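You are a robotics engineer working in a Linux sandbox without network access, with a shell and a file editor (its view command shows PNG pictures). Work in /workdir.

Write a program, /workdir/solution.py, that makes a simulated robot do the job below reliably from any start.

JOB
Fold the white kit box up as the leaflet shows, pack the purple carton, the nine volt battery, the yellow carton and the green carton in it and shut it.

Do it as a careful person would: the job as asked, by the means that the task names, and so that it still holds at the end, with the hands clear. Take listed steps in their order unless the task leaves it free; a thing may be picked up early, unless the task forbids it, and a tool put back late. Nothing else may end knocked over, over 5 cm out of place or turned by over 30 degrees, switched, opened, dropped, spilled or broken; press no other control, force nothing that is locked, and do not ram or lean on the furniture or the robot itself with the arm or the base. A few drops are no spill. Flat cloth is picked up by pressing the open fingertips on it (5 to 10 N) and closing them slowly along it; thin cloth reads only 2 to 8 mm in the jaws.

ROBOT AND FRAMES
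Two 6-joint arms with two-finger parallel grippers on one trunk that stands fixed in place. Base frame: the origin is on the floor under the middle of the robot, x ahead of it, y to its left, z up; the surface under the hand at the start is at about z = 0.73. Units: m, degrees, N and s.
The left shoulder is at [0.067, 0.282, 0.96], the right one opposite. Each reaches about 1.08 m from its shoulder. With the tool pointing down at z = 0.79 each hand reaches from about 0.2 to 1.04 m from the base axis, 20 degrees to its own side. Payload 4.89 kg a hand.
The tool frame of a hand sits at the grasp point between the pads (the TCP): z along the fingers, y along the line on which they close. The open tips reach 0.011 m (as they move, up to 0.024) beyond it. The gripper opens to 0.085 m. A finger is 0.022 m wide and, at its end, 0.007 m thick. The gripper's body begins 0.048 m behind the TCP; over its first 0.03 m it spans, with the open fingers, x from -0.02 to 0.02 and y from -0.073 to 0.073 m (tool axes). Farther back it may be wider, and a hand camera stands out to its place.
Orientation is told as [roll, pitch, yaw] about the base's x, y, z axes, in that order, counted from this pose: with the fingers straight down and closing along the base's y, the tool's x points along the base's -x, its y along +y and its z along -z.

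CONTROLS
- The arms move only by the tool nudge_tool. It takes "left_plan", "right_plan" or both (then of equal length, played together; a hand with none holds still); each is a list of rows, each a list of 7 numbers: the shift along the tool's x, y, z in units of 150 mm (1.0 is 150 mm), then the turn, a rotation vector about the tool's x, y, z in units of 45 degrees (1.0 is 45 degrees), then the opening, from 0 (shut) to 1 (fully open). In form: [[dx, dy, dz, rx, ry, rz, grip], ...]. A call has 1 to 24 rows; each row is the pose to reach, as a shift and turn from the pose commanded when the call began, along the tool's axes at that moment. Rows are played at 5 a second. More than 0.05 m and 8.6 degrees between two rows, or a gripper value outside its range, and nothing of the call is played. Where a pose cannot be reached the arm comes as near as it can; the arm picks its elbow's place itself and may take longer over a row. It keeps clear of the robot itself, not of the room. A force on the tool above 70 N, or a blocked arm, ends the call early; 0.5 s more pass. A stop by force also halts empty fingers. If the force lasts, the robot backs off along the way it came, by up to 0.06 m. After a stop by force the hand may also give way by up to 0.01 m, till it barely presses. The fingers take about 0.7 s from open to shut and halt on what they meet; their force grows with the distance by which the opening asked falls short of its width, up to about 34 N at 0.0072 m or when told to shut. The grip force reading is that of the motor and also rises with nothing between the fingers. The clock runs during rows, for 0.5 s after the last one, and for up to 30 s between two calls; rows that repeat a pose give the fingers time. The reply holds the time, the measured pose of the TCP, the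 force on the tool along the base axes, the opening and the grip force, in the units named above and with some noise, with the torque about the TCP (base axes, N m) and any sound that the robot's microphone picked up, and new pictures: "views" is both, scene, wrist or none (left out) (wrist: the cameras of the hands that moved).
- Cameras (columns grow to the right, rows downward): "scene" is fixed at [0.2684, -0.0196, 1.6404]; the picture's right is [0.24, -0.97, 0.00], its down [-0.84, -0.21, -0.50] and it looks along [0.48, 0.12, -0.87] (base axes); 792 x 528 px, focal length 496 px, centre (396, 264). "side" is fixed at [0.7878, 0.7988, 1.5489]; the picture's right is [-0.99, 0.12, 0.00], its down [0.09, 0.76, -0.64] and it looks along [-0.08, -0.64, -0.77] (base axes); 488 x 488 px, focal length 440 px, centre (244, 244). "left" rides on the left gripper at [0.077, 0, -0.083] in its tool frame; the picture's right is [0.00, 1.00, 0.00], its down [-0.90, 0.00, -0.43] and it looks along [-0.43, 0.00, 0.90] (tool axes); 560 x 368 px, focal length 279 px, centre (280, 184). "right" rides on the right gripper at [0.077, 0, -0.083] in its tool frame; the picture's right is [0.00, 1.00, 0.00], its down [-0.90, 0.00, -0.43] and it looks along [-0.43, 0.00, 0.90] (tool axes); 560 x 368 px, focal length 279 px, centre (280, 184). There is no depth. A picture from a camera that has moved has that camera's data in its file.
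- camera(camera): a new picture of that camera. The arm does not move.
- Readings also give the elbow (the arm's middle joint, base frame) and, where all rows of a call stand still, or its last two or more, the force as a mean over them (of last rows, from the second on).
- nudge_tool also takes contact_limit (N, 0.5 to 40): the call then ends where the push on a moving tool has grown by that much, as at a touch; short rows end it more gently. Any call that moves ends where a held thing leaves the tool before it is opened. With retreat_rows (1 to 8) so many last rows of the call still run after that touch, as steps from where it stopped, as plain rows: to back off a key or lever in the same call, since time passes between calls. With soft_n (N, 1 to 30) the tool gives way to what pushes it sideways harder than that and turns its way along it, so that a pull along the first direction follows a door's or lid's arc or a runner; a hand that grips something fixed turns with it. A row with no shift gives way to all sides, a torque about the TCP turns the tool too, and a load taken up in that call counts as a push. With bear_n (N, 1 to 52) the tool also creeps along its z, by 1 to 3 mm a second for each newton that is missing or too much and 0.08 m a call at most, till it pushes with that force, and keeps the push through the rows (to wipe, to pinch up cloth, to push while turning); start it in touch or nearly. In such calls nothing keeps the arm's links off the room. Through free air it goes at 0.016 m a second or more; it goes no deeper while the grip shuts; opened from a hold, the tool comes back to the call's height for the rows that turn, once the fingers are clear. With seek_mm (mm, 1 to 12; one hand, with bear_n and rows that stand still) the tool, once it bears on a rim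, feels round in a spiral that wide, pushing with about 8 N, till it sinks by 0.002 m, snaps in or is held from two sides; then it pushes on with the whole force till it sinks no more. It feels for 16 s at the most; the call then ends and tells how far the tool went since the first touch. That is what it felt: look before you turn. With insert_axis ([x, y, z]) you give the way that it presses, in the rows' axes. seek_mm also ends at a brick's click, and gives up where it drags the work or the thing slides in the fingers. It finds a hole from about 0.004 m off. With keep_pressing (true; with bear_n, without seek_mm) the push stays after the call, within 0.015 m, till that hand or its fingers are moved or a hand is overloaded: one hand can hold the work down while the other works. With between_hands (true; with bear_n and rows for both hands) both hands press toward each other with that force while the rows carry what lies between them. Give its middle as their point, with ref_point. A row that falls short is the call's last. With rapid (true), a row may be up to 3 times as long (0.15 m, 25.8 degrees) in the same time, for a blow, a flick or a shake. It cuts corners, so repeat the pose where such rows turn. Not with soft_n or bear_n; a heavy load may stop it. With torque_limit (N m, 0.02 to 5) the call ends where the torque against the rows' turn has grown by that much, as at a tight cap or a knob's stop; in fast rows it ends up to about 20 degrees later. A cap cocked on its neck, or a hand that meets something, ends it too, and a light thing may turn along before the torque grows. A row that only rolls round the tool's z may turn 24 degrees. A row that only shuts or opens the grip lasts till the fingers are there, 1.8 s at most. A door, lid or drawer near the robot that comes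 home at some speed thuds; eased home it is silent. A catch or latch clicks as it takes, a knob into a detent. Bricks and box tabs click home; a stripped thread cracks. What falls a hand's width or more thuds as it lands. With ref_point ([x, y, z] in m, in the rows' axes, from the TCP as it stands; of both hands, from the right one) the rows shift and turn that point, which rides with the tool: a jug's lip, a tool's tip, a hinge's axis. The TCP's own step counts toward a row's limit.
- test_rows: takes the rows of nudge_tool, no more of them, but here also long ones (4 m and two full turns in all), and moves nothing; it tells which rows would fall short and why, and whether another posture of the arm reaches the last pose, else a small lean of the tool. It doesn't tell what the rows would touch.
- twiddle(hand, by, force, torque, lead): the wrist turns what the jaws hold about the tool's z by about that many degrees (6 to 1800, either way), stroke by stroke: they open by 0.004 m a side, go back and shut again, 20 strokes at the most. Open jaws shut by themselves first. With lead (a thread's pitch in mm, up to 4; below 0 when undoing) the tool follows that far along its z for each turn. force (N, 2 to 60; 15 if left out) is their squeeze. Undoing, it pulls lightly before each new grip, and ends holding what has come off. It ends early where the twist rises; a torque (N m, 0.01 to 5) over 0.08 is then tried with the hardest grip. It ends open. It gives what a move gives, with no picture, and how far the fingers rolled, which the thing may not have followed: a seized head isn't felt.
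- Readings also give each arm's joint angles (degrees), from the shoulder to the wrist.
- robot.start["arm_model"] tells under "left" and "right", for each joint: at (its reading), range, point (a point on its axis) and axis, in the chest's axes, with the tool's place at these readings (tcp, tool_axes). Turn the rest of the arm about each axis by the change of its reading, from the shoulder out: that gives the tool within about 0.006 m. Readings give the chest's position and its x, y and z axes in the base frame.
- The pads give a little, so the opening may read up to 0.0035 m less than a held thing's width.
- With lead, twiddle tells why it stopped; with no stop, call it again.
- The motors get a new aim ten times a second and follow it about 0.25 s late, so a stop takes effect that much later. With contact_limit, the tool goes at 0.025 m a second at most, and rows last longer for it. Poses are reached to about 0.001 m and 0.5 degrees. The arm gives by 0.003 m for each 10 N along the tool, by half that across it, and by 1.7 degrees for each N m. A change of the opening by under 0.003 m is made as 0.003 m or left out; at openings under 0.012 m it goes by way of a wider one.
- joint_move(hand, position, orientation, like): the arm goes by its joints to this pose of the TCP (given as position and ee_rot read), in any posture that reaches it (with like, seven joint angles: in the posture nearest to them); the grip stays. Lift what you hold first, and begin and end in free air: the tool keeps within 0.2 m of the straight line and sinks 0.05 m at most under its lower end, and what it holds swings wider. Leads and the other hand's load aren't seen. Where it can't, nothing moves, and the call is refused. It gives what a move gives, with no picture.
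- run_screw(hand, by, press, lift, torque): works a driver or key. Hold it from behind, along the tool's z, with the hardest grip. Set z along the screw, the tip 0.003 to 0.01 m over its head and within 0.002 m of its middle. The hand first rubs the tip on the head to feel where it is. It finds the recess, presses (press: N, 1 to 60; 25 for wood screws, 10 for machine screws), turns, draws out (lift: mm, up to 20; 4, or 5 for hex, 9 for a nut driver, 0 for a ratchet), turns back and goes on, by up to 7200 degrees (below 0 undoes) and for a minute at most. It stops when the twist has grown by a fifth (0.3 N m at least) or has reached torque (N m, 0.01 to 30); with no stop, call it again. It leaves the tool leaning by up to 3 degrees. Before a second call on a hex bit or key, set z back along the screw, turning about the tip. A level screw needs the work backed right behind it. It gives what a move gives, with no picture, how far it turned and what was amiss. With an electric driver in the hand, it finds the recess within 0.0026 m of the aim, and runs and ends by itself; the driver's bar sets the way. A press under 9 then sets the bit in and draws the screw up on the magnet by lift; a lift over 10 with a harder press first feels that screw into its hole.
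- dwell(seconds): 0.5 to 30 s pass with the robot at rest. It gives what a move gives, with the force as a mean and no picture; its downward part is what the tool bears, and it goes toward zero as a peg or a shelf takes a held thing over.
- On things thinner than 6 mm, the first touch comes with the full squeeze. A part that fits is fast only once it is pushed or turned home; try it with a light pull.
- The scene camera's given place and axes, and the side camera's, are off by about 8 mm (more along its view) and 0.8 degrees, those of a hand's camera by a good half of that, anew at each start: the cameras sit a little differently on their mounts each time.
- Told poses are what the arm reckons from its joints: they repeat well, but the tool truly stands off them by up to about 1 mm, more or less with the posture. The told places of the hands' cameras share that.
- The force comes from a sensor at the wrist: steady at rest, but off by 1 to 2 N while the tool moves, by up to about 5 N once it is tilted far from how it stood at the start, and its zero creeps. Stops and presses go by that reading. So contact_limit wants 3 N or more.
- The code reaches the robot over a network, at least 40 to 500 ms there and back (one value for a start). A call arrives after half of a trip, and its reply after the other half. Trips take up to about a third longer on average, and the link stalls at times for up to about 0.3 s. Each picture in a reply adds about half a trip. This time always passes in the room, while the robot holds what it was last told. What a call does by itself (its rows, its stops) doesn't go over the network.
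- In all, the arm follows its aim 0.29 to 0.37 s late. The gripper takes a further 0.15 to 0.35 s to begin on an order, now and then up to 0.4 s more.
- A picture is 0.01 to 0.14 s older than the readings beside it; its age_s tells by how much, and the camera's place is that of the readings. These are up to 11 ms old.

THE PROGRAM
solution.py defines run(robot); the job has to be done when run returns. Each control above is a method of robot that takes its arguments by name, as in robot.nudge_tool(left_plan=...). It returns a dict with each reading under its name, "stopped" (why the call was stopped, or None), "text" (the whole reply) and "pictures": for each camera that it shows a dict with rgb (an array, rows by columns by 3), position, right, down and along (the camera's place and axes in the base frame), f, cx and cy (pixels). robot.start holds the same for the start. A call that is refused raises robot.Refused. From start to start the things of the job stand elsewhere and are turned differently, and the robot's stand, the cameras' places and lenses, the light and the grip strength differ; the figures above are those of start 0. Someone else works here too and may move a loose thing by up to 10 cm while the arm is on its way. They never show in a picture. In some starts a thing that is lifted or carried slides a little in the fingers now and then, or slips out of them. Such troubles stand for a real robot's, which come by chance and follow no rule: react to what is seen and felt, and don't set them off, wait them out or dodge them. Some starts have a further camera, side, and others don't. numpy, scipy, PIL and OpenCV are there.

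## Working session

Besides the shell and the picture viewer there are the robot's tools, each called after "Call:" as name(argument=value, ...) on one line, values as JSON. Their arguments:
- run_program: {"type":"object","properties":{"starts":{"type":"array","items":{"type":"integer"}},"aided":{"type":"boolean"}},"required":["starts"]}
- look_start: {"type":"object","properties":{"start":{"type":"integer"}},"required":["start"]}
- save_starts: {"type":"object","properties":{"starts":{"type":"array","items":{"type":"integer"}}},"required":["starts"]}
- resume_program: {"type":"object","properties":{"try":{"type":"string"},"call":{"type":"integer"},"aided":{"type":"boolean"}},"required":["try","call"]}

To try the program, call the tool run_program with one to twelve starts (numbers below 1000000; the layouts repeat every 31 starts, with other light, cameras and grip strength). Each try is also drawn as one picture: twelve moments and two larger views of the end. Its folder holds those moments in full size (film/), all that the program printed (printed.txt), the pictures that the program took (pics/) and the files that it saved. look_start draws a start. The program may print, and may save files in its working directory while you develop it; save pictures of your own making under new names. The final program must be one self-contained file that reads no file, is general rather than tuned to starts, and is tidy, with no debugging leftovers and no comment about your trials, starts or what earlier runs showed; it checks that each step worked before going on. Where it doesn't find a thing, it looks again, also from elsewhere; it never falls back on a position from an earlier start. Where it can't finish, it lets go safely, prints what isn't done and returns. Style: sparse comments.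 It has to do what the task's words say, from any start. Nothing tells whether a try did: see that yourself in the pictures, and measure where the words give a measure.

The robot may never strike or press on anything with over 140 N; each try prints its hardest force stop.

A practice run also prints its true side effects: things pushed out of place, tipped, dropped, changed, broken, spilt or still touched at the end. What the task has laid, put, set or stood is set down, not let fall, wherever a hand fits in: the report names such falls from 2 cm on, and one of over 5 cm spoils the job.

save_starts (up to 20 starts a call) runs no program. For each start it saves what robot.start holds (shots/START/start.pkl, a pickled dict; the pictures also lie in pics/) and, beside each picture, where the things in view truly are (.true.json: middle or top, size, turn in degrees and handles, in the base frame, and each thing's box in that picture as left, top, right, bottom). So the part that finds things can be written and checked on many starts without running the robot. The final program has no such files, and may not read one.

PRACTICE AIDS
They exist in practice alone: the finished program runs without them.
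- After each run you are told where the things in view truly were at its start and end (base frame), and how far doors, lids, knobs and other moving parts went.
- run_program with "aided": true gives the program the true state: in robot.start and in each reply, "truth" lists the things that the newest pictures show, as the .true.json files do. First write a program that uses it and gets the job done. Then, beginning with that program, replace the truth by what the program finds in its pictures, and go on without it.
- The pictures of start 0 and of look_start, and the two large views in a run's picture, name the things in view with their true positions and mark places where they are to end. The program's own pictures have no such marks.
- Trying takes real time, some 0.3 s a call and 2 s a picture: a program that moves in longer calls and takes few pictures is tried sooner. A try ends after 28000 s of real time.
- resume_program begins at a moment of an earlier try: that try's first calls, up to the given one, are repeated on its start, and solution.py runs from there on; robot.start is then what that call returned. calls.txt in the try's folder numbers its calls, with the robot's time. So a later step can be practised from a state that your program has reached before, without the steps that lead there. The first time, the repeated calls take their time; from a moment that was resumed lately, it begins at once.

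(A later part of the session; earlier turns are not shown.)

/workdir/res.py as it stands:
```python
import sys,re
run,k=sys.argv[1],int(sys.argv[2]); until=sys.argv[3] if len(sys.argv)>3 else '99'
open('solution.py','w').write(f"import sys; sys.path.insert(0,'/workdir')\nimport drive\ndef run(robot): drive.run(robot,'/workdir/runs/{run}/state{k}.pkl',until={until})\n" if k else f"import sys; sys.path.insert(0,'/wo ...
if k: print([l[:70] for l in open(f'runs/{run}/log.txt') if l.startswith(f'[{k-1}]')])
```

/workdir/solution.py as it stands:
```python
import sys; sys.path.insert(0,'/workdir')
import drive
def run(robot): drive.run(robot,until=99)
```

```bash
cd /workdir; sed -n 1,420p job.py
```

```text
from sight import *

OVERHANG = 0.061  # from the table's edge to the middle of the box while it is folded
WORK = np.array([(-0.14, -0.19), (-0.02, -0.26), (0.02, -0.26), (0.04, -0.19), (0.135, -0.14), (0.17, -0.03),
                 (0.185, 0.2), (0.07, 0.33), (0, 0.355), (-0.14, 0.33)])
SWEPT = mirrored([(0.09, -0.19), (0.125, -0.17), (0.14, -0.12), (0.145, 0.16), (0.125, 0.265), (0.07, 0.325)])
SURVEY = [(0.62, 0.24, 1.03, 5), (0.86, 0.30, 1.02, -5), (0.72, 0.42, 1.0, 0)]
FURTHER = [(0.68, 0.16, 1.03, 0), (0.86, 0.44, 1.0, -10), (0.55, 0.38, 1.0, 0), (0.84, 0.19, 1.02, -12)]

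# For each fold: which hand works, where and how it leans; then where the other holds, its camera side, lean and opening.
Stage = namedtuple("Stage", "worker point lean spot camera_side tilt opening")
STAGES = {
    "far side": Stage("front", (0.153, -0.03), (0, 0), (-0.042, -0.03), (-1, 0), (-25, 0), 0.07),
    "near side": Stage("back", (-0.135, 0), (-40, 0), (0.03, 0), (-1, 0), (20, 0), OPEN),
    "front ears": Stage("front", (0.135, -0.1), (0, 0), (0, 0.15), (0, 1), (0, 0), 0.07),
    "back ears": Stage("back", (0.135, 0.1), (0, 0), (0, -0.15), (0, -1), (0, 0), 0.07),
    "inner crease": Stage("front", (-0.085, -0.17), (-50, 0), (0, -0.1228), (0, 1), (0, -2), 0.04),
    "front wall": Stage("front", (-0.085, -0.117), (-50, 0), (0, 0.022), (0, 1), (0, 27), 0.06),
    "inner wall": Stage("front", (-0.035, -0.08), (-22, 0), (0, 0.022), (0, 1), (0, 27), 0.06),
    "far wing": Stage("back", (0.14, 0.22), (0, 0), (-0.042, 0.22), (-1, 0), (-25, 0), 0.07),
    "near wing": Stage("front", (-0.122, 0.22), (-40, 0), (0.03, 0.22), (-1, 0), (20, 0), 0.07),
    "flap": Stage("back", (0, 0.34), (0, 0), (0, 0.18), (0, -1), (0, -20), 0.07),
    "back": Stage("back", (-0.085, 0.118), (-50, 0), (0, 0), (0, -1), (0, -15), 0.06),
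}
TRAY_STAGES, LID_STAGES = list(STAGES)[:7], list(STAGES)[7:]
SLOTS = [(-0.036, 0.026), (-0.036, -0.034), (0.036, -0.03), (0.036, 0.028)]
GRIP_HEIGHT = 0.0065
Stance = namedtuple("Stance", "hand tip rot width margin")
Hold = namedtuple("Hold", "hand width pose")  # the pose is in the tool's axes, from the fingertips


def workers(box, name):
    """The hands that might work in this fold, with the reach that they leave to spare; the usual one first."""
    stage = STAGES[name]
    work = box.at(*stage.point), box.tool(lean=stage.lean)
    hold = box.at(*stage.spot), box.tool(stage.camera_side, stage.tilt)
    wrists = [tip - 0.266 * rot[:, 2] for tip, rot in (work, hold)]

    def spare(worker):
        uncrossed = SIDE[worker] * (wrists[0] - wrists[1])[1] + 0.06
        return min(reach_margin(worker, *work), reach_margin(OTHER[worker], *hold), uncrossed, 0.015)

    usual = getattr(box, stage.worker)
    return sorted(((spare(hand), hand) for hand in (usual, OTHER[usual])), key=lambda pair: -pair[0])


def strain(box, names):
    return 0.015 - min(workers(box, name)[0][0] for name in names)


def waiting(box, hand):
    """Where a hand waits, at its end of the box and with its camera on it."""
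    end, y = (-1, -0.21) if hand == box.front else (1, 0.38)
    side = unit([-0.4, end])
    return box.at(-0.07, y, 0.2), box.tool(side, 26 * side), OPEN


def footprint(corners):
    return cv2.convexHull(np.float32(corners[:, :2]))


class Bench:
    """Keeps track of the box and the things on the table, and moves them."""

    def __init__(self, robot):
        self.robot, self.arms = robot, Arms(robot)
        self.lenses = {hand: Lens() for hand in HANDS}
        self.items, self.folded = make_items(), []
        self.table = self.box = self.home = self.lid_home = self.carrier = None
        self.cast = {}

    def view(self, hand):
        return View(self.robot.camera(camera=hand)["pictures"][hand], self.lenses[hand], self.arms.width(hand))

    def overlook(self, x, y, z, lean):
        a = self.arms
        a.play({h: a.route(h, np.array([x, y * SIDE[h], z]), tool(-X, lean * X), OPEN, 1.0) + [()] * 3 for h in HANDS},
               step=0.045)
        a.sync(*HANDS)
        return [self.view(hand) for hand in HANDS]

    def survey(self):
        """Finds the blank, calibrates the wrist cameras on it, and maps the table."""
        a = self.arms
        views = [view for pose in SURVEY for view in self.overlook(*pose)]
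        box, match = spot_box(views, box_edges())
        for pose in FURTHER:
            if match < 0.4:
                views += self.overlook(*pose)
                box, match = spot_box(views, box_edges())
        if match < 0.4:
            raise Trouble("the flat box was not found")
        middle = np.minimum(box.at(0, 0.07), [0.8, np.inf, TABLE])
        for hand in HANDS:
            aside = a.aim[hand]
            for yaw, height in (75, 0.2), (0, 0.15), (-75, 0.2):
                ahead = heading(yaw * SIDE[hand])
                a.arrive(hand, (within_reach(hand, middle + 0.02 * ahead + height * Z, tool(-ahead)), tool(-ahead)), step=0.045)
                views.append(self.view(hand))
            a.go(hand, (np.array([0.66, 0.42 * SIDE[hand], 1.0]), DOWN), step=0.045)
        balance(views, box)
        self.box, agreement = fit_box(views, box, box_edges(), list(self.lenses.values()))
        if agreement < 0.6:
            raise Trouble("the box's outline was not clear")
        self.table = Table(views, self.box)
        for item in self.items:
            if not self.spot(item, views, 0.65):
                self.search(item, 0.65)

    def floor(self, item):
        """The height of the level surface under the item."""
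        inside = "inner wall" in self.folded and np.abs(self.box.local(item.foot)[:2]).max() < HALF_Y
        return TABLE + CARD * inside

    def spot(self, item, views, least, within=None, uprights=(2,)):
        """Takes the best sighting, if it is good enough: anywhere, or `within` a distance from where the item was."""
        floor = self.floor(item) if within else TABLE
        hits = [(match, pose) for view in views for upright in uprights
                for match, pose in item.sightings(view, not within, floor, upright)
                if match > least and self.table.inside(pose.centre) > 0
                and (not within or np.linalg.norm(pose.centre - item.pose.centre) < within)]
        if hits:
            item.pose = max(hits, key=lambda hit: hit[0])[1]
        return bool(hits)

    def search(self, item, least, uprights=(2,)):
        if not any(self.spot(item, self.overlook(*pose), least, uprights=uprights) for pose in SURVEY + FURTHER):
            raise Trouble(f"the {item.name} was not found")

    def inspect(self, item):
        """Sees from three places how the item lies, after searching for it if it is not where it was."""
        a = self.arms
        for _ in range(3):
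            hand, views = self.stance(item).hand, []
            self.rest(OTHER[hand])
            for offset in (0, 0, 0), (0.045, 0.035, 0), (0.045, -0.035, 0):
                tip = item.foot + offset
                tip[2] = max(self.headroom(tip, tip), TABLE + 0.13)
                a.arrive(hand, *self.way(hand, within_reach(hand, tip, DOWN), DOWN, OPEN))
                views.append(self.view(hand))
                self.spot(item, views[-1:], 0.45, 0.3, range(3))
            match, pose = item.lie(views, self.floor(item))
            if match > 0.78:
                item.pose = pose
                return
            self.search(item, 0.55, range(3))
        raise Trouble(f"it is not clear how the {item.name} lies")

    def still_there(self, item, view):
        return (item.flat and self.spot(item, [view], 0.82, 0.16)
                or item.matches([(view, item.patches(view))], item.pose)[0][0] > 0.68)

    def refit(self, views):
        """The pose at which the box's edges best agree with these views, and how well they do."""
        edges = box_edges(self.folded)
        fits = [fit_box(views, self.box, edges, reaches=reaches) for reaches in ((4, 2), (12, 8, 4, 2))]
        if max(agreement for _, agreement in fits) < 0.75:
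            fits.append(fit_box(views, spot_box(views, edges, self.box)[0], edges))
        return max(fits, key=lambda fit: fit[1])

    def look_in(self):
        """The front hand's view from over the tray, and from higher up once the lid has been lifted over it."""
        hand, home = self.home.front, self.home
        tip = home.at(0, -0.02, 0.26) if "lid" in self.folded else home.at(0, 0.02, 0.16)
        rot = next((rot for lean in range(0, 21, 4) for rot in [home.tool((0, -1), (-lean, 20 - lean / 2))]
                    if reach_margin(hand, tip, rot) > 0.01), home.tool((0, -1), (-24, 8)))
        self.arms.arrive(hand, *self.way(hand, tip, rot, OPEN), step=0.045)
        return self.view(hand)

    def locate(self):
        self.rest(*HANDS)
        views = [self.view(hand) for hand in HANDS if "back" not in self.folded]
        if "inner wall" in self.folded:
            views.append(self.look_in())
        for pose in [None] + FURTHER:
            box, agreement = self.refit(self.overlook(*pose) if pose else views)
            if agreement > 0.55:
                self.moved_to(box)
                self.rest(*HANDS)
                return box
        raise Trouble("the box's edges were not found")

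    def moved_to(self, box):
        for item in self.items:
            if self.floor(item) > TABLE:
                item.pose = Pose(box.place(self.box.local(item.pose.centre)), item.pose.axes @ self.box.axes.T @ box.axes)
        self.box = box

    def headroom(self, start, end):
        """A height at which the fingertips pass over the box between these points."""
        x, y, _ = self.box.local(np.linspace(start, end, 12)).T
        beside = np.abs(x) < 0.21
        if "lid" in self.folded and np.any(beside & (y > -0.15) & (y < 0.37)):
            return TABLE + 0.26
        if "back" in self.folded and np.any(beside & (y > 0.1) & (y < 0.37)):
            return TABLE + 0.22
        return TABLE + (0.1 if self.folded and np.any(beside & (y > -0.22) & (y < 0.42)) else 0.05)

    def way(self, hand, tip, rot, width, extra=None):
        """A route clear of the box; a laden hand keeps as low as it can with `extra` room for its load."""
        start, turned, _ = self.arms.aim[hand]
        height = self.headroom(start, tip)
        height = max(height, TABLE + 0.1) if extra is None else height + extra
        close = np.linalg.norm((tip - start)[:2]) < 0.04 and np.abs(rot - turned).max() < 0.3
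        return self.arms.route(hand, tip, rot, width, 0 if close else height)

    def rest(self, *hands):
        ways = {hand: self.way(hand, *waiting(self.home, hand)) + [()] * 3 for hand in hands
                if np.linalg.norm(self.arms.aim[hand][0] - waiting(self.home, hand)[0]) > 0.005}
        if ways:
            self.arms.play(ways, step=0.045)
            self.arms.sync(*ways)

    def let_go(self, hand):
        a = self.arms
        a.sync(hand)
        a.arrive(hand, (a.aim[hand][0] + 0.025 * Z,), (a.aim[hand][0] + 0.1 * Z,), check=False)

    def pull(self):
        """Slides the flat box to its place with a fingertip in a corner of its outline near each end."""
        a, box, ways = self.arms, self.box, {}
        for hand, x, y, gap in (box.front, 0.0835, -0.147, (0.008, -0.005)), (box.back, 0.1005, 0.139, (0.0165, 0.007)):
            across = 1 if (self.home.at(0, y) - box.at(0, y)) @ (box.x + self.home.x) < 0.004 else -1

            def pose(frame, lean, out=0, height=0.0):
                rot, slope = frame.tool(lean=(-lean, 0)), np.radians(lean)
                corner = frame.at(across * (x + out * gap[0] + 0.002 * np.tan(slope)), y + out * gap[1], height)
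                return corner - across * PAD * rot[:, 0], rot

            def fits(lean):
                tip, rot = pose(box, lean, 1)
                return reach_margin(hand, tip, rot) > 0.008 and lookup(self.table.leaflet, tip - 0.08 * rot[:, 2]) > 0.07

            lean = next(filter(fits, range(0, 36, 5)), 35) if across > 0 else 0
            a.arrive(hand, *a.route(hand, *pose(box, lean, 1, 0.02), 0.0, TABLE + 0.08))
            a.touch(hand, -0.025 * Z)
            height = a.aim[hand][0][2] - pose(box, lean)[0][2] + 0.0005
            ways[hand] = ([pose(box, lean, 1, height)] + [pose(frame, lean, 0, height) for frame in box.way_to(self.home)]
                          + [pose(self.home, lean, 1, height), pose(self.home, lean, 1, 0.06)])
        a.play({hand: way[:-2] + [()] * 2 for hand, way in ways.items()}, step=0.008)
        self.box = self.home
        a.play({hand: way[-2:] for hand, way in ways.items()}, step=0.012)

    def tow(self):
        """Slides the box to its place by its far wall."""
        a, box = self.arms, self.box

        def poses(hand):
            side = (0, -1 if hand == box.front else 1)
            return [(frame.at(HALF_X, 0, 0.028), frame.tool(side)) for frame in box.way_to(self.home)]

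        hand = max((box.front, box.back), key=lambda hand: min(0.01, *(reach_margin(hand, *pose) for pose in poses(hand))))
        a.arrive(hand, *self.way(hand, *poses(hand)[0], 0.04))
        a.grip(hand, 0.0)
        a.go(hand, *poses(hand), step=0.008, settle=2)
        self.moved_to(self.home)
        self.release(hand, 0.04)

    def square(self):
        """Sees where the box is and, if it is not in its place at the table's edge, brings it there."""
        for _ in range(6):
            box = self.locate()
            front, middle, lid = (self.home.local(box.at(0, y)) for y in (-0.17, 0, 0.22))
            if abs(middle[0]) < 0.005 and abs(lid[0]) < 0.007 and abs(front[0]) < 0.007 and abs(middle[1]) < 0.015:
                return box
            if self.folded:
                self.tow()
            elif not self.clear_way():
                self.pull()
        raise Trouble("the box would not slide to its place")

    def taken(self, home):
        """How far each cell is from where the box will slide and the hands will work."""
        zone = fill(home.place(WORK))
        for frame in self.box.way_to(home):
            zone |= fill(frame.place(SWEPT))
        return distance_to(zone)

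    def in_the_way(self, item, taken):
        return lookup(taken, item.corners()).min() < 0.012 or lookup(taken, item.foot) < 0.03

    def parking(self, hand, near, taken, others):
        """The nearest free spot on this hand's side, or None."""
        free = ((taken > 0.055) & (self.table.inside(GRID) > 0.045) & (self.table.leaflet > 0.085)
                & (distance_to(~self.table.bare) > 0.04) & (GRID[..., 1] * SIDE[hand] > 0.08)
                & (np.linalg.norm(GRID[..., :2] - [0.06, 0.42 * SIDE[hand]], axis=-1) < 0.895))
        for foot in others:
            free &= np.linalg.norm(GRID - foot, axis=-1) > 0.1
        spots = GRID[free]
        return spots[np.linalg.norm(spots - near, axis=1).argmin()] if len(spots) else None

    def rehearse(self, box, name, worker):
        """Asks the robot whether its arms can take the poses of this fold together."""
        stage, holder = STAGES[name], OTHER[worker]
        hold = box.at(*stage.spot), box.tool(stage.camera_side, stage.tilt), stage.opening
        work = [(box.at(*stage.point) + offset @ box.axes, box.tool(lean=stage.lean), 0.0)
                for offset in np.array([(-0.025, 0, 0.075), (-0.025, 0, -0.01), (-0.055, 0, 0), (0, 0, 0)])]
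        return self.arms.can_play({worker: [waiting(box, worker)] * 2 + work, holder: [waiting(box, holder)] + [hold] * 5})

    def casting(self, box, names):
        """Which hand works in each of these folds with the box in this place, or None if one cannot be done."""
        cast = {}
        for name in names:
            cast[name] = next((hand for spare, hand in workers(box, name) if spare > 0 and self.rehearse(box, name, hand)), None)
            if cast[name] is None:
                return None
        return cast

    def lid_homes(self, home):
        """Places along the table's edge for folding the lid, the best first."""
        homes = [home.moved(0, -shift) for shift in np.arange(0, 0.17, 0.02)]
        return sorted((box for box in homes if self.table.inside(box.at(0, -0.11)) > 0), key=lambda box: strain(box, LID_STAGES))

    def choose_home(self):
        """Picks the place at the table's edge that is within reach and needs the fewest things moved."""
        table, options = self.table, []
        for item in self.items:
            table.bare |= fill(item.corners()[:4], 0.03) & table.top
        yaw = bearing(table.along * np.sign(table.along @ self.box.y))
        for along in np.arange(table.end + 0.2, table.end + 0.7, 0.01):
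            home = Frame((*((table.edge + OVERHANG) * table.inward + along * table.along)[:2], yaw))
            if table.inside(np.array([home.at(0, -0.225), home.at(0, 0.365)])).min() > 0:
                lid_home = self.lid_homes(home)[0]
                options.append((400 * max(strain(home, TRAY_STAGES), strain(lid_home, LID_STAGES))
                                + 10 * abs(home.at(0, 0.06)[1]) + 10 * np.linalg.norm(lid_home.o - home.o), home))

        def total(option):
            cost, home = option
            taken, feet = self.taken(home), [item.foot for item in self.items]
            for i, item in enumerate(self.items):
                if self.in_the_way(item, taken):
                    spot = self.parking(HANDS[int(feet[i][1] < 0)], feet[i], taken, feet[:i] + feet[i + 1:])
                    cost, feet[i] = (cost + 1.5, feet[i]) if spot is None else (cost + 0.4, spot)
            return cost

        for _, home in sorted(sorted(options, key=lambda option: option[0])[:26], key=total):
            tray = self.casting(home, TRAY_STAGES)
            for lid_home in self.lid_homes(home) if tray else ():
                lid = self.casting(lid_home, LID_STAGES)
                if lid:
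                    self.home, self.lid_home, self.cast = home, lid_home, {**tray, **lid}
                    return
        raise Trouble("no place at the table's edge is within reach of both arms")

    def clear_way(self):
        taken = self.taken(self.home)
        blocking = [item for item in self.items if self.in_the_way(item, taken)]
        for item in blocking:
            self.park(item)
        return blocking

    def finger_room(self, item, tip, rot, width):
        """How far each finger may stand off the item before it meets a wall or another item."""
        points = tip + np.array([(x, y, 0) for x in (-PAD, 0, PAD) for y in (-width / 2 - 0.007, width / 2 + 0.007)]) @ rot.T
        room = [-cv2.pointPolygonTest(footprint(other.corners()), tuple(point[:2]), True)
                for other in self.items if other is not item for point in points]
        if self.folded:
            from_walls = (np.abs(self.box.local(points)[:, :2]) - [HALF_X, EAR_Y]).max(axis=1)
            room += list(from_walls * (-1 if self.floor(item) > TABLE else 1) - 0.01)
        return min(room)

    def stance(self, item):
        """The best way to take the item."""
        box, (centre, axes), options = self.box, item.pose, []
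        room, base = self.table.leaflet, item.corners()[:, 2].min()
        if "back" in self.folded:
            room = np.minimum(room, distance_to(fill(box.place(mirrored([(0.085, 0.135), (0.085, 0.245)])))))
        grips = [(across, way * unit(np.cross(axes[across], Z))) for across in range(3) for way in (1, -1)
                 if abs(axes[across, 2]) < 0.7]
        for hand, (across, ahead), lean in product(HANDS, grips, (0, 10, 20, 30)):
            if abs(bearing(ahead)) < 130:
                rot, width = tool(-ahead, -lean * ahead), item.size[across]
                tip = np.append(centre[:2], max(base + GRIP_HEIGHT + 0.6 * PAD * np.sin(np.radians(lean)), centre[2] - 0.004))
                reach = min(reach_margin(hand, tip - gap * rot[:, 2], rot) for gap in (0, 0.1))
                bulk = tip + np.array([(0.105, 0, -0.12), (0, 0.075, -0.06), (0, -0.075, -0.06)]) @ rot.T
                margin = self.finger_room(item, tip, rot, width)
                cost = (lean / 30 + (0.8, 0, 1.2)[across] + 5 * abs(axes[across, 2]) + abs(bearing(ahead)) / 400
                        + abs(wrap(bearing(ahead) - bearing(-self.arms.aim[hand][1][:, 0]))) / 600
                        + 200 * max(0, 0.012 - reach) + 50 * max(0, 0.025 - lookup(room, bulk).min())
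                        + 250 * max(0, 0.006 - margin) - 2 * SIDE[hand] * np.clip(centre[1] / 0.08, -1, 1))
                options.append((cost, Stance(hand, tip, rot, width, np.clip(margin - 0.002, 0.004, 0.013))))
        return min(options, key=lambda option: option[0])[1]

    def approach(self, item):
        """Brings a hand just over the item, following it if it has moved."""
        gap = 0.11
        for _ in range(9):
            hand, tip, rot, *_ = self.stance(item)
            self.rest(OTHER[hand])
            self.arms.arrive(hand, *self.way(hand, tip - gap * rot[:, 2], rot, OPEN))
            seen = self.still_there(item, self.view(hand))
            if not seen and gap > 0.1:
                self.inspect(item)
            stance = self.stance(item)
            settled = (seen and stance.hand == hand and np.linalg.norm(stance.tip - tip) < 0.025
                       and np.abs(stance.rot - rot).max() < 0.3)
            if settled and gap < 0.1:
                return stance
            gap = 0.06 if settled else 0.11
        raise Trouble(f"no hand could be brought over the {item.name}")

    def take(self, item):
        a = self.arms
        for _ in range(5):
            hand, tip, rot, width, margin = self.approach(item)
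            opening = min(OPEN, width + 2 * margin)
            ready = tip - (tip_reach(width) - tip_reach(opening)) * rot[:, 2]
            a.go(hand, (ready - 0.05 * rot[:, 2], rot, opening))
            if a.go(hand, (ready,), step=0.005, settle=1, contact_limit=5):
                self.carrier = hand
                a.grip(hand, width - 0.006)
                hold = Hold(hand, width, Pose((item.pose.centre - a.tip(hand)) @ rot * [1, 0, 1], item.pose.axes @ rot))
                if abs(a.width(hand) - width) < 0.0035 and self.carry(hold, [(a.aim[hand][0] + 0.03 * Z,)], step=0.008):
                    return hold
            self.release(hand, opening)
        raise Trouble(f"the {item.name} could not be picked up")

    def holding(self, hold):
        return self.arms.width(hold.hand) > hold.width - 0.0035
```

```bash
cd /workdir; sed -n 421,820p job.py; python res.py x 0
```

```text
    def carry(self, hold, way, **options):
        """False if the thing has slipped out or met something."""
        return self.arms.arrive(hold.hand, *way, laden=True, **options) and self.holding(hold)

    def release(self, hand, opening):
        a = self.arms
        a.grip(hand, opening, check=False)
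        self.carrier = None
        a.arrive(hand, (a.aim[hand][0] - 0.07 * a.aim[hand][1][:, 2],), check=False)

    def set_down(self, item, hold, goal, rot):
        """Carries the item to `goal`, a point of the surface it is to lie on, feels it down and sees how it lies."""
        a, hand, along = self.arms, hold.hand, rot[:, 0]
        held = Pose(rot @ hold.pose.centre, hold.pose.axes @ rot.T)
        height = -item.corners(held)[:, 2].min()
        down = goal - held.centre * [1, 1, 0] + height * Z
        placed = self.carry(hold, self.way(hand, down + 0.06 * Z, rot, None, height - GRIP_HEIGHT), step=0.025)
        for gap, step in (0.012, 0.005), (-0.004, 0.002):
            if placed:
                tip = a.aim[hand][0]
                over = down - item.slide(self.view(hand), Pose(tip + held.centre, held.axes), along) * along
                placed = self.carry(hold, [(np.append(over[:2], tip[2]),)], step=0.005)
            if placed:
                placed = a.go(hand, (np.append(over[:2], down[2] + gap),), step=step, settle=1, contact_limit=3, laden=True)
                placed = self.holding(hold) and (placed or gap < 0)
        item.pose = item.resting(*(goal if placed else a.tip(hand))[:2], bearing(held.axes[0]), goal[2])
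        self.release(hand, hold.width + 0.008)
        a.arrive(hand, (None, None, OPEN))
        if not (placed and self.spot(item, [self.view(hand)], 0.82, 0.03)):
            self.inspect(item)

    def put_aside(self, item, hold):
        """Sets it on the table where it is easy to take, tipped so that it comes to lie flat."""
        hand, ahead = hold.hand, -unit(self.arms.aim[hold.hand][1][:, 0] * [1, 1, 0])
        goal = self.parking(hand, item.foot, self.taken(self.home), [other.foot for other in self.items if other is not item])
        if goal is None:  # Leave it where the other hand can take it on.
            inward, y = self.table.inward, -0.08 * SIDE[hand]
            goal = np.array([(self.table.edge + 0.08 - y * inward[1]) / inward[0], y, TABLE])
        rots = [tool(-ahead, -lean * ahead) for lean in (0, 10, 20, 30, 38, -10, -20, -30, -38)]
        rot = max(rots, key=lambda rot: round(abs(rot[2] @ hold.pose.axes[2]), 3) - (reach_margin(hand, goal + 0.07 * Z, rot) < 0))
        self.set_down(item, hold, goal, rot)

    def park(self, item):
        for _ in range(5):
            hold = self.take(item)
            self.put_aside(item, hold)
            if not self.in_the_way(item, self.taken(self.home)):
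                return self.rest(hold.hand)
        raise Trouble(f"the {item.name} could not be put aside")


class Job(Bench):
    def hold(self, hand, stage):
        """Keeps the card pressed to the table under the open fingertips."""
        a, rot = self.arms, self.box.tool(stage.camera_side, stage.tilt)
        tip = self.box.at(*stage.spot, CARD + PAD * np.linalg.norm(rot[:2, 2]))
        a.arrive(hand, *a.route(hand, tip + 0.02 * Z, rot, stage.opening, TABLE + 0.1))
        if not a.touch(hand, -0.032 * Z, 5):
            raise Trouble("no card under the holding hand")
        self.bear(hand, 36)

    def bear(self, hand, force):
        # The arm gives more along the tool than across it; pressing this way keeps the tips from wandering.
        way = unit(-self.arms.aim[hand][1][2] * [1, 1, 2])
        self.arms.go(hand, settle=12, bear_n=force, keep_pressing=True, insert_axis=list(way))

    def fold(self, name):
        """One hand holds the card down while the other creases it."""
        a, stage = self.arms, STAGES[name]
        box = self.square()
        worker = self.cast[name]
        self.hold(OTHER[worker], stage)
        views = [self.view(worker)]
        if self.refit(views)[1] > 0.75 and fit_box(views, box, box_edges(self.folded), reaches=(4, 2))[1] < 0.4:
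            raise Trouble("the box moved before it was held")
        if name.endswith(("side", "wing")):
            x, length, top = (HALF_X, SIDE_LENGTH, 166) if name.endswith("side") else (WING_X, WING_LENGTH, 170)
            if name.startswith("far"):
                self.fold_flat(worker, box.at(x, stage.point[1], CARD / 2), -box.x, length, top, -box.x)
            else:
                self.fold_overhanging(worker, box.at(-x, stage.point[1], CARD / 2), box.x, length, top)
        elif name.endswith("ears"):
            for across in 1, -1:
                self.turn_ear(worker, across, np.sign(stage.point[1]))
        elif name == "inner crease":
            # Creased first, this fold leads the roll, so that the tabs pass over the floor.
            self.hook(worker, box.at(-0.082, INNER_Y, CARD / 2), -box.y, 75)
        elif name == "front wall":
            self.hook(worker, box.at(-0.0835, -HALF_Y, CARD / 2), -box.y, 75)
        elif name == "inner wall":
            self.roll_over(worker, stage.point[0])
            self.latch(worker)
        elif name == "flap":
            # Only creased: its spring against the front wall is what keeps the lid shut.
            self.fold_flat(worker, box.at(0, FLAP_Y, CARD / 2), -box.y, WING_LENGTH, 98, box.y)
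        else:
            self.hook(worker, box.at(-HALF_X, HALF_Y, CARD / 2), box.y, 93)
            a.go(worker, (box.at(-0.17, 0.3, 0.1),))
        self.folded.append(name)
        self.rest(worker)
        self.let_go(OTHER[worker])

    def preload(self, hand, tip, out, push, free, force):
        """Steps the finger against an edge until it bears `force`; returns where it aims and where the edge is."""
        a = self.arms
        for _ in range(7):
            a.go(hand, (tip(out),), settle=2)
            felt = (free - a.force(hand)) @ push
            if felt > force - 1.5:
                return out, (tip(0) - a.tip(hand)) @ push
            out -= np.clip((force - felt) / 3600, 0.001, 0.004 if felt > 2 else 0.003)
        raise Trouble("the card's edge was not felt")

    def prise(self, hand, hinge, push, length, rot):
        """Presses on a flat panel's edge, takes it up by friction and eases it back, so that it stays ajar."""
        a = self.arms

        def tip(out, z):
            return hinge * [1, 1, 0] - push * (out + PAD) + z * Z

        def arc(t):
            return tip(edge - length * (1 - np.cos(t)) - (edge - out) * np.cos(t), floor + length * np.sin(t) * 0.9)

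        a.arrive(hand, *a.route(hand, tip(length + 0.007, TABLE + 0.02), rot, 0.0, TABLE + 0.09))
        free = a.force(hand)
        touched = a.touch(hand, -0.026 * Z)
        floor = a.aim[hand][0][2]
        if not touched or abs(floor - TABLE) > 0.0027:
            raise Trouble("no bare table beside the card")
        out, edge = self.preload(hand, lambda out: tip(out, floor - 0.0003), length - 0.001, push, free, 22)
        a.go(hand, *[(arc(t),) for t in np.radians([4, 8, 12, 16, 20, 24, 28, 32, 32, 32, 27, 22, 17, 17])], step=0.006)
        a.go(hand, (tip(edge + 0.003, a.aim[hand][0][2] - 0.002),), (tip(edge + 0.005, floor + 0.0008),), step=0.003)
        return floor, edge, free

    def overfold(self, hand, hinge, push, length, top, camera_side, leans):
        """Takes a raised panel on to `top` degrees, so that it springs back to about upright."""
        a = self.arms

        def pose(angle):
            t, rot = np.radians(angle), tool(camera_side, -push * np.interp(angle, [90, 150], leans))
            back = (hinge + (length - 0.0115) * (Z * np.sin(t) - push * np.cos(t))
                    - CARD / 2 * (push * np.sin(t) + Z * np.cos(t)))
            return back - rot[:, 0] * np.sign(rot[:, 0] @ push) * PAD, rot

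        a.go(hand, pose(90), settle=2, step=0.006)
        loaded = a.force(hand)
        a.go(hand, *map(pose, np.linspace(90, top, int((top - 90) / 6) + 2)), settle=3, step=0.006)
        if top > 120:
            self.robot.dwell(seconds=7)
        a.go(hand, *map(pose, np.linspace(top, 75, int((top - 75) / 9) + 2)), (hinge - push * 0.055 + Z * (length + 0.01),),
             settle=3)
        if (a.force(hand) - loaded) @ push < 1.2:
            raise Trouble("the panel did not come up")

    def fold_flat(self, hand, hinge, push, length, top, camera_side):
        a = self.arms
        floor, edge, free = self.prise(hand, hinge, push, length, tool(camera_side))

        def tip(out, z):
            return hinge * [1, 1, 0] - push * (out + PAD) + z * Z

        _, edge = self.preload(hand, lambda out: tip(out, floor + 0.0008), edge - 0.002, push, free, 10)
        slip = length * np.cos(np.radians(15)) + 0.0005 - edge
        a.go(hand, *[(tip((length - 0.002) * np.cos(t) + 0.0015 * np.sin(t) - slip, floor + length * np.sin(t) - 0.009),)
                     for t in np.radians(np.arange(20, 75, 10))], step=0.005)
        self.overfold(hand, hinge + push * np.clip(slip, -0.003, 0.003), push, length, top, camera_side, (0, 10))

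    def fold_overhanging(self, hand, hinge, push, length, top):
        a, way = self.arms, []
        for angle in range(0, 81, 10):
            t, rot = np.radians(angle), tool(-push, -push * (40 - angle * 0.22))
            corner = hinge + length * (Z * np.sin(t) - push * np.cos(t)) - CARD / 2 * (push * np.sin(t) + Z * np.cos(t))
            way.append((corner + 0.011 * rot[:, 2] + PAD * rot[:, 0], rot))
        under, rot = way[0][0] - 0.006 * Z, way[0][1]
        a.arrive(hand, *a.route(hand, under - 0.022 * push, rot, 0.0, TABLE + 0.035))
        a.go(hand, (under,), *way, step=0.006)
        self.overfold(hand, hinge, push, length, top, -push, (22, 20))

    def turn_ear(self, hand, across, along):
        a, box = self.arms, self.box
        inward, outward = -across * box.x, along * box.y
        pivot, top = box.at(across * HALF_X, along * EAR_Y, 0.016), 165 if along > 0 else 153

        def tip(angle):
            t = np.radians(angle)
            gap = CARD / 2 + PAD * abs(np.cos(t)) + 0.007 * abs(np.sin(t))
            return pivot + 0.038 * (outward * np.cos(t) + inward * np.sin(t)) - gap * (inward * np.cos(t) - outward * np.sin(t))

        a.arrive(hand, *a.route(hand, tip(-62), box.tool(), 0.0, TABLE + 0.085))
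        a.go(hand, *[(tip(t),) for t in np.linspace(-50, top, 18)], settle=2)
        if along > 0:
            self.robot.dwell(seconds=7)
        a.go(hand, *[(tip(t),) for t in np.linspace(top, 55, 7)], (tip(55) + 0.07 * Z,))

    def hook(self, hand, hinge, along, top):
        """Gets a finger under a panel where it overhangs the table and turns it up to `top` degrees."""
        a, box = self.arms, self.box
        rot = box.tool(lean=(-50, 0))

        def tip(angle):
            t = np.radians(angle)
            normal = Z * np.cos(t) - along * np.sin(t)
            edge = hinge + 0.035 * (along * np.cos(t) + Z * np.sin(t)) - CARD / 2 * normal
            push = unit(box.x * np.cos(t) + np.tan(np.radians(50)) * normal)
            return (edge - push * (PAD * abs(push @ rot[:, 0]) + 0.007 * abs(push @ rot[:, 1]))
                    + min(0.011 + angle / 5000, 0.016) * rot[:, 2])

        under = tip(0) - 0.005 * Z
        a.arrive(hand, *a.route(hand, under - 0.026 * box.x, rot, 0.0, TABLE + 0.075))
        a.go(hand, (under,), *[(tip(t),) for t in np.linspace(0, top, 18)], settle=2)
        self.robot.dwell(seconds=10 if top > 90 else 2)
        a.go(hand, *[(tip(t),) for t in np.linspace(top - 3, 0.3 * top, 7)], (tip(0.3 * top) - 0.05 * box.x,))

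    def roll_over(self, hand, x):
        """One finger backs the front wall while the other rolls the inner wall over it; then both pinch it shut."""
        a, box = self.arms, self.box

        def pose(out, height, lean, width):
            rot = box.tool(lean=(0.4 * lean - 22, -lean))
            return box.at(x, -HALF_Y - out, height) + rot[:, 1] * np.sign(rot[:, 1] @ box.y) * width / 2, rot, width

        a.arrive(hand, *a.route(hand, *pose(0.1, 0.025, 55, 0.04), TABLE + 0.07))
        for path in ([(0.055, 0.023, 55, 0.04), (0.04, 0.027, 55, 0.04), (0.02, 0.033, 55, 0.042), (0.001, 0.037, 55, 0.046)],
                     [(0.001, 0.035, 38, 0.048), (0.001, 0.031, 23, 0.047), (0.001, 0.027, 13, 0.039), (0.001, 0.024, 8, 0.029)],
                     [(0.001, 0.023, 4, 0.019), (0.001, 0.024, 2, 0.014)], [(-0.0032, 0.026, 0, 0.0)]):
            a.go(hand, *[pose(*point) for point in path], step=0.005, turn=4, settle=3, check=False)

    def latch(self, hand):
        """The other hand presses on the pinched wall till its tabs are home; this one then feels if it stays upright."""
        a, box, other = self.arms, self.box, OTHER[hand]
        rot, top = box.tool((0, 1), (0, 20)), box.at(0.055, -0.0775, 0.061)
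        self.let_go(other)
        a.arrive(other, (top + 0.03 * Z, rot, 0.0), (top,), step=0.015)
        self.bear(other, 40)
        a.shift(hand, -0.016 * Z, step=0.004, settle=3, check=False)
        a.grip(hand, 0.03, check=False)
        self.bear(other, 25)
        a.sync(other)
        a.arrive(other, (top + 0.02 * Z,), (box.at(0, 0.1, 0.1),), step=0.02, check=False)
        a.arrive(hand, (a.aim[hand][0] + 0.08 * Z,), (box.at(0, -0.145, 0.08), box.tool(), 0.0), (box.at(0, -0.145, 0.042),))
        free = a.force(hand)
        a.go(hand, (box.at(0, -0.096, 0.042),), step=0.008, settle=3)
        leaning = (free - a.force(hand)) @ box.y > 1.0
        a.go(hand, (box.at(0, -0.145, 0.042),))
        if leaning:
            raise Trouble("the inner wall did not latch")

    def stowed(self, item):
        """Whether it lies in the box where the lid, its wings and its flap will clear it."""
        x, y, z = self.box.local(item.corners()).T
        return np.abs(x).max() < 0.075 and y.min() > -0.062 and y.max() < 0.08 and z.max() < 0.042

    def slots(self, items):
        """Free places for these items, with room for the fingers and near the usual ones; None if there are none."""
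        box, places = self.box, []
        taken = [footprint(box.local(other.corners())) for other in self.items if other not in items and self.stowed(other)]
        for item in items:
            length, width, _ = item.size
            usual = np.array(SLOTS[self.items.index(item)]) * [SIDE[box.back], 1]
            spots = usual + np.mgrid[-0.09:0.09:0.003, -0.09:0.09:0.003].reshape(2, -1).T
            spots = spots[(np.abs(spots[:, 0]) + length / 2 < 0.071) & (np.abs(spots[:, 1] - 0.002) + width / 2 < 0.052)]
            shapes = [CORNERS[:4, :2] * size for size in ((length + 0.005, width + 0.005), (0.026, width + 0.026))]
            spot = next((spot for spot in sorted(spots, key=lambda spot: np.linalg.norm(spot - usual))
                         if not any(cv2.intersectConvexConvex(footprint(spot + shape), other)[0]
                                    for shape in shapes for other in taken)), None)
            if spot is None:
                return None
            places.append(box.at(*spot, CARD))
            taken.append(footprint(spot + CORNERS[:4, :2] * (length, width)))
        return places

    def pack(self, item):
        for _ in range(7):
            later = [other for other in self.items if other is not item and not self.stowed(other)]
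            if self.stowed(item) and self.slots(later) is not None:
                return
            box = self.square()
            places = self.slots([item] + later) or self.slots([item])
            if not places:
                break
            hold = self.take(item)
            length, _, height = np.ptp(item.corners(Pose(np.zeros(3), hold.pose.axes)), axis=0)
            if height < 0.027 and hold.width < length:
                self.set_down(item, hold, places[0], box.tool())
            else:
                self.put_aside(item, hold)
        raise Trouble(f"the {item.name} would not go into its place")

    def check_contents(self):
        for item in self.items:
            self.rest(self.home.back)
            if not self.still_there(item, self.look_in()):
                self.inspect(item)
            self.pack(item)

    def shut(self):
        """The back hand lays the lid over while the front hand stops the box and then tucks the flap in."""
        a, box = self.arms, self.square()
        front, back = box.front, box.back

        def tucking(y, z, lean=0):
            rot = box.tool((0, -1), (0, -lean))
            return box.at(0, y, z) + PAD * rot[:, 0], rot, 0.07

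        def behind(angle, along, ahead=0.0, tilt=38):
            wall, lid = np.radians([min(angle, 90), angle])
            rot = box.tool((0, 1), (0, tilt))
            point = box.at(0, HALF_Y + WALL * np.cos(wall) + along * np.cos(lid) + CARD / 2 * np.sin(lid) - ahead,
                           CARD / 2 + WALL * np.sin(wall) + along * np.sin(lid) - CARD / 2 * np.cos(lid))
            return point + PAD * rot[:, 0], rot, 0.07

        def on_lid(slope, along=0.052):
            return behind(180 - slope, along, 0.001, np.clip(slope - 5, 20, 38))

        self.folded.append("lid")
        a.arrive(front, *a.route(front, *tucking(-0.097, 0.044, 35), TABLE + 0.1))
        a.go(front, tucking(-0.0835, 0.044, 35), settle=2)
        tip, rot, width = behind(35, 0.018)
        a.arrive(back, (tip + 0.2 * box.y + 0.04 * Z, rot, width), (tip + 0.16 * box.y,), (tip + 0.02 * box.y,))
        a.go(back, *[behind(angle, 0.018) for angle in np.linspace(35, 90, 12)], step=0.006, settle=2)
        a.go(back, *[on_lid(slope, np.interp(slope, [21, 60], [0.052, 0.018])) for slope in np.linspace(85, 21, 14)],
             step=0.004, settle=2)
        a.arrive(front, tucking(-0.118, 0.044, 35), tucking(-0.118, 0.076), step=0.012)
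        a.go(front, tucking(-0.1, 0.076), tucking(-0.087, 0.063), tucking(-0.078, 0.058), tucking(-0.0705, 0.0555),
             step=0.004, settle=2)
        a.go(back, *map(on_lid, (19, 16, 13, 11, 9, 7, 5, 3)), step=0.002, settle=2, check=False)
        a.go(front, tucking(-0.1, 0.06), step=0.005, settle=2)
        a.go(back, on_lid(3), on_lid(0), settle=2, check=False)
        a.arrive(front, tucking(-0.1, 0.09), tucking(-0.05, 0.078, 15))
        a.go(front, tucking(-0.05, 0.049, 15), step=0.002, settle=2, contact_limit=12)
        self.robot.dwell(seconds=5)
        a.arrive(back, (a.aim[back][0] + 0.1 * Z + 0.05 * box.y,), step=0.015, check=False)
        a.go(front, (a.aim[front][0] + 0.006 * Z,), step=0.002)
        a.go(front, (a.aim[front][0] + 0.05 * Z - 0.08 * box.y,), step=0.01)
        box = self.locate()
        if not is_shut(self.view(front), box):
            raise Trouble("the lid did not stay down")

    def withdraw(self):
        """Sets down what is carried and draws both hands back the way their fingers point."""
        a = self.arms
        a.sync(*HANDS)
        if self.carrier:
            a.shift(self.carrier, (TABLE - a.aim[self.carrier][0][2]) * Z, step=0.005, contact_limit=4, check=False)
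            self.release(self.carrier, min(OPEN, a.width(self.carrier) + 0.012))
        for hand in sorted(HANDS, key=lambda hand: a.force(hand)[2]):
            tip, rot, _ = a.aim[hand]
            if tip[2] < TABLE + 0.1:
                a.arrive(hand, (tip - 0.03 * rot[:, 2],), (tip - 0.03 * rot[:, 2] + 0.08 * Z,), step=0.015, check=False)

    def stand_for_lid(self):
        self.home = self.lid_home

    def stand_for_packing(self):
        self.home = self.home.moved(0.03, 0)

    def steps(self):
        yield "find the box and the things to pack", self.survey
        yield "choose where to fold", self.choose_home
        for name in STAGES:
            if name == LID_STAGES[0]:
                yield "bring the lid within reach", self.stand_for_lid
            yield f"fold the {name}", lambda name=name: self.fold(name)
        yield "slide the box wholly onto the table", self.stand_for_packing
        for item in self.items:
            yield f"pack the {item.name}", lambda item=item: self.pack(item)
        yield "check that all is inside", self.check_contents
        yield "shut the box", self.shut

    def attempt(self, name, step):
        for _ in range(3):
            try:
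                step()
                return True
            except Trouble as trouble:
                print(f"Trying to {name}: {trouble}.")
            try:
                self.withdraw()
            except Trouble as trouble:
                print(f"Drawing back: {trouble}.")
        return False


def run(robot):
    job = Job(robot)
    steps = list(job.steps())
    for done, step in enumerate(steps):
        if not job.attempt(*step):
            print("Not done: " + "; ".join(name for name, _ in steps[done:]) + ".")
            return
    print("The box is folded, packed and shut.")
```

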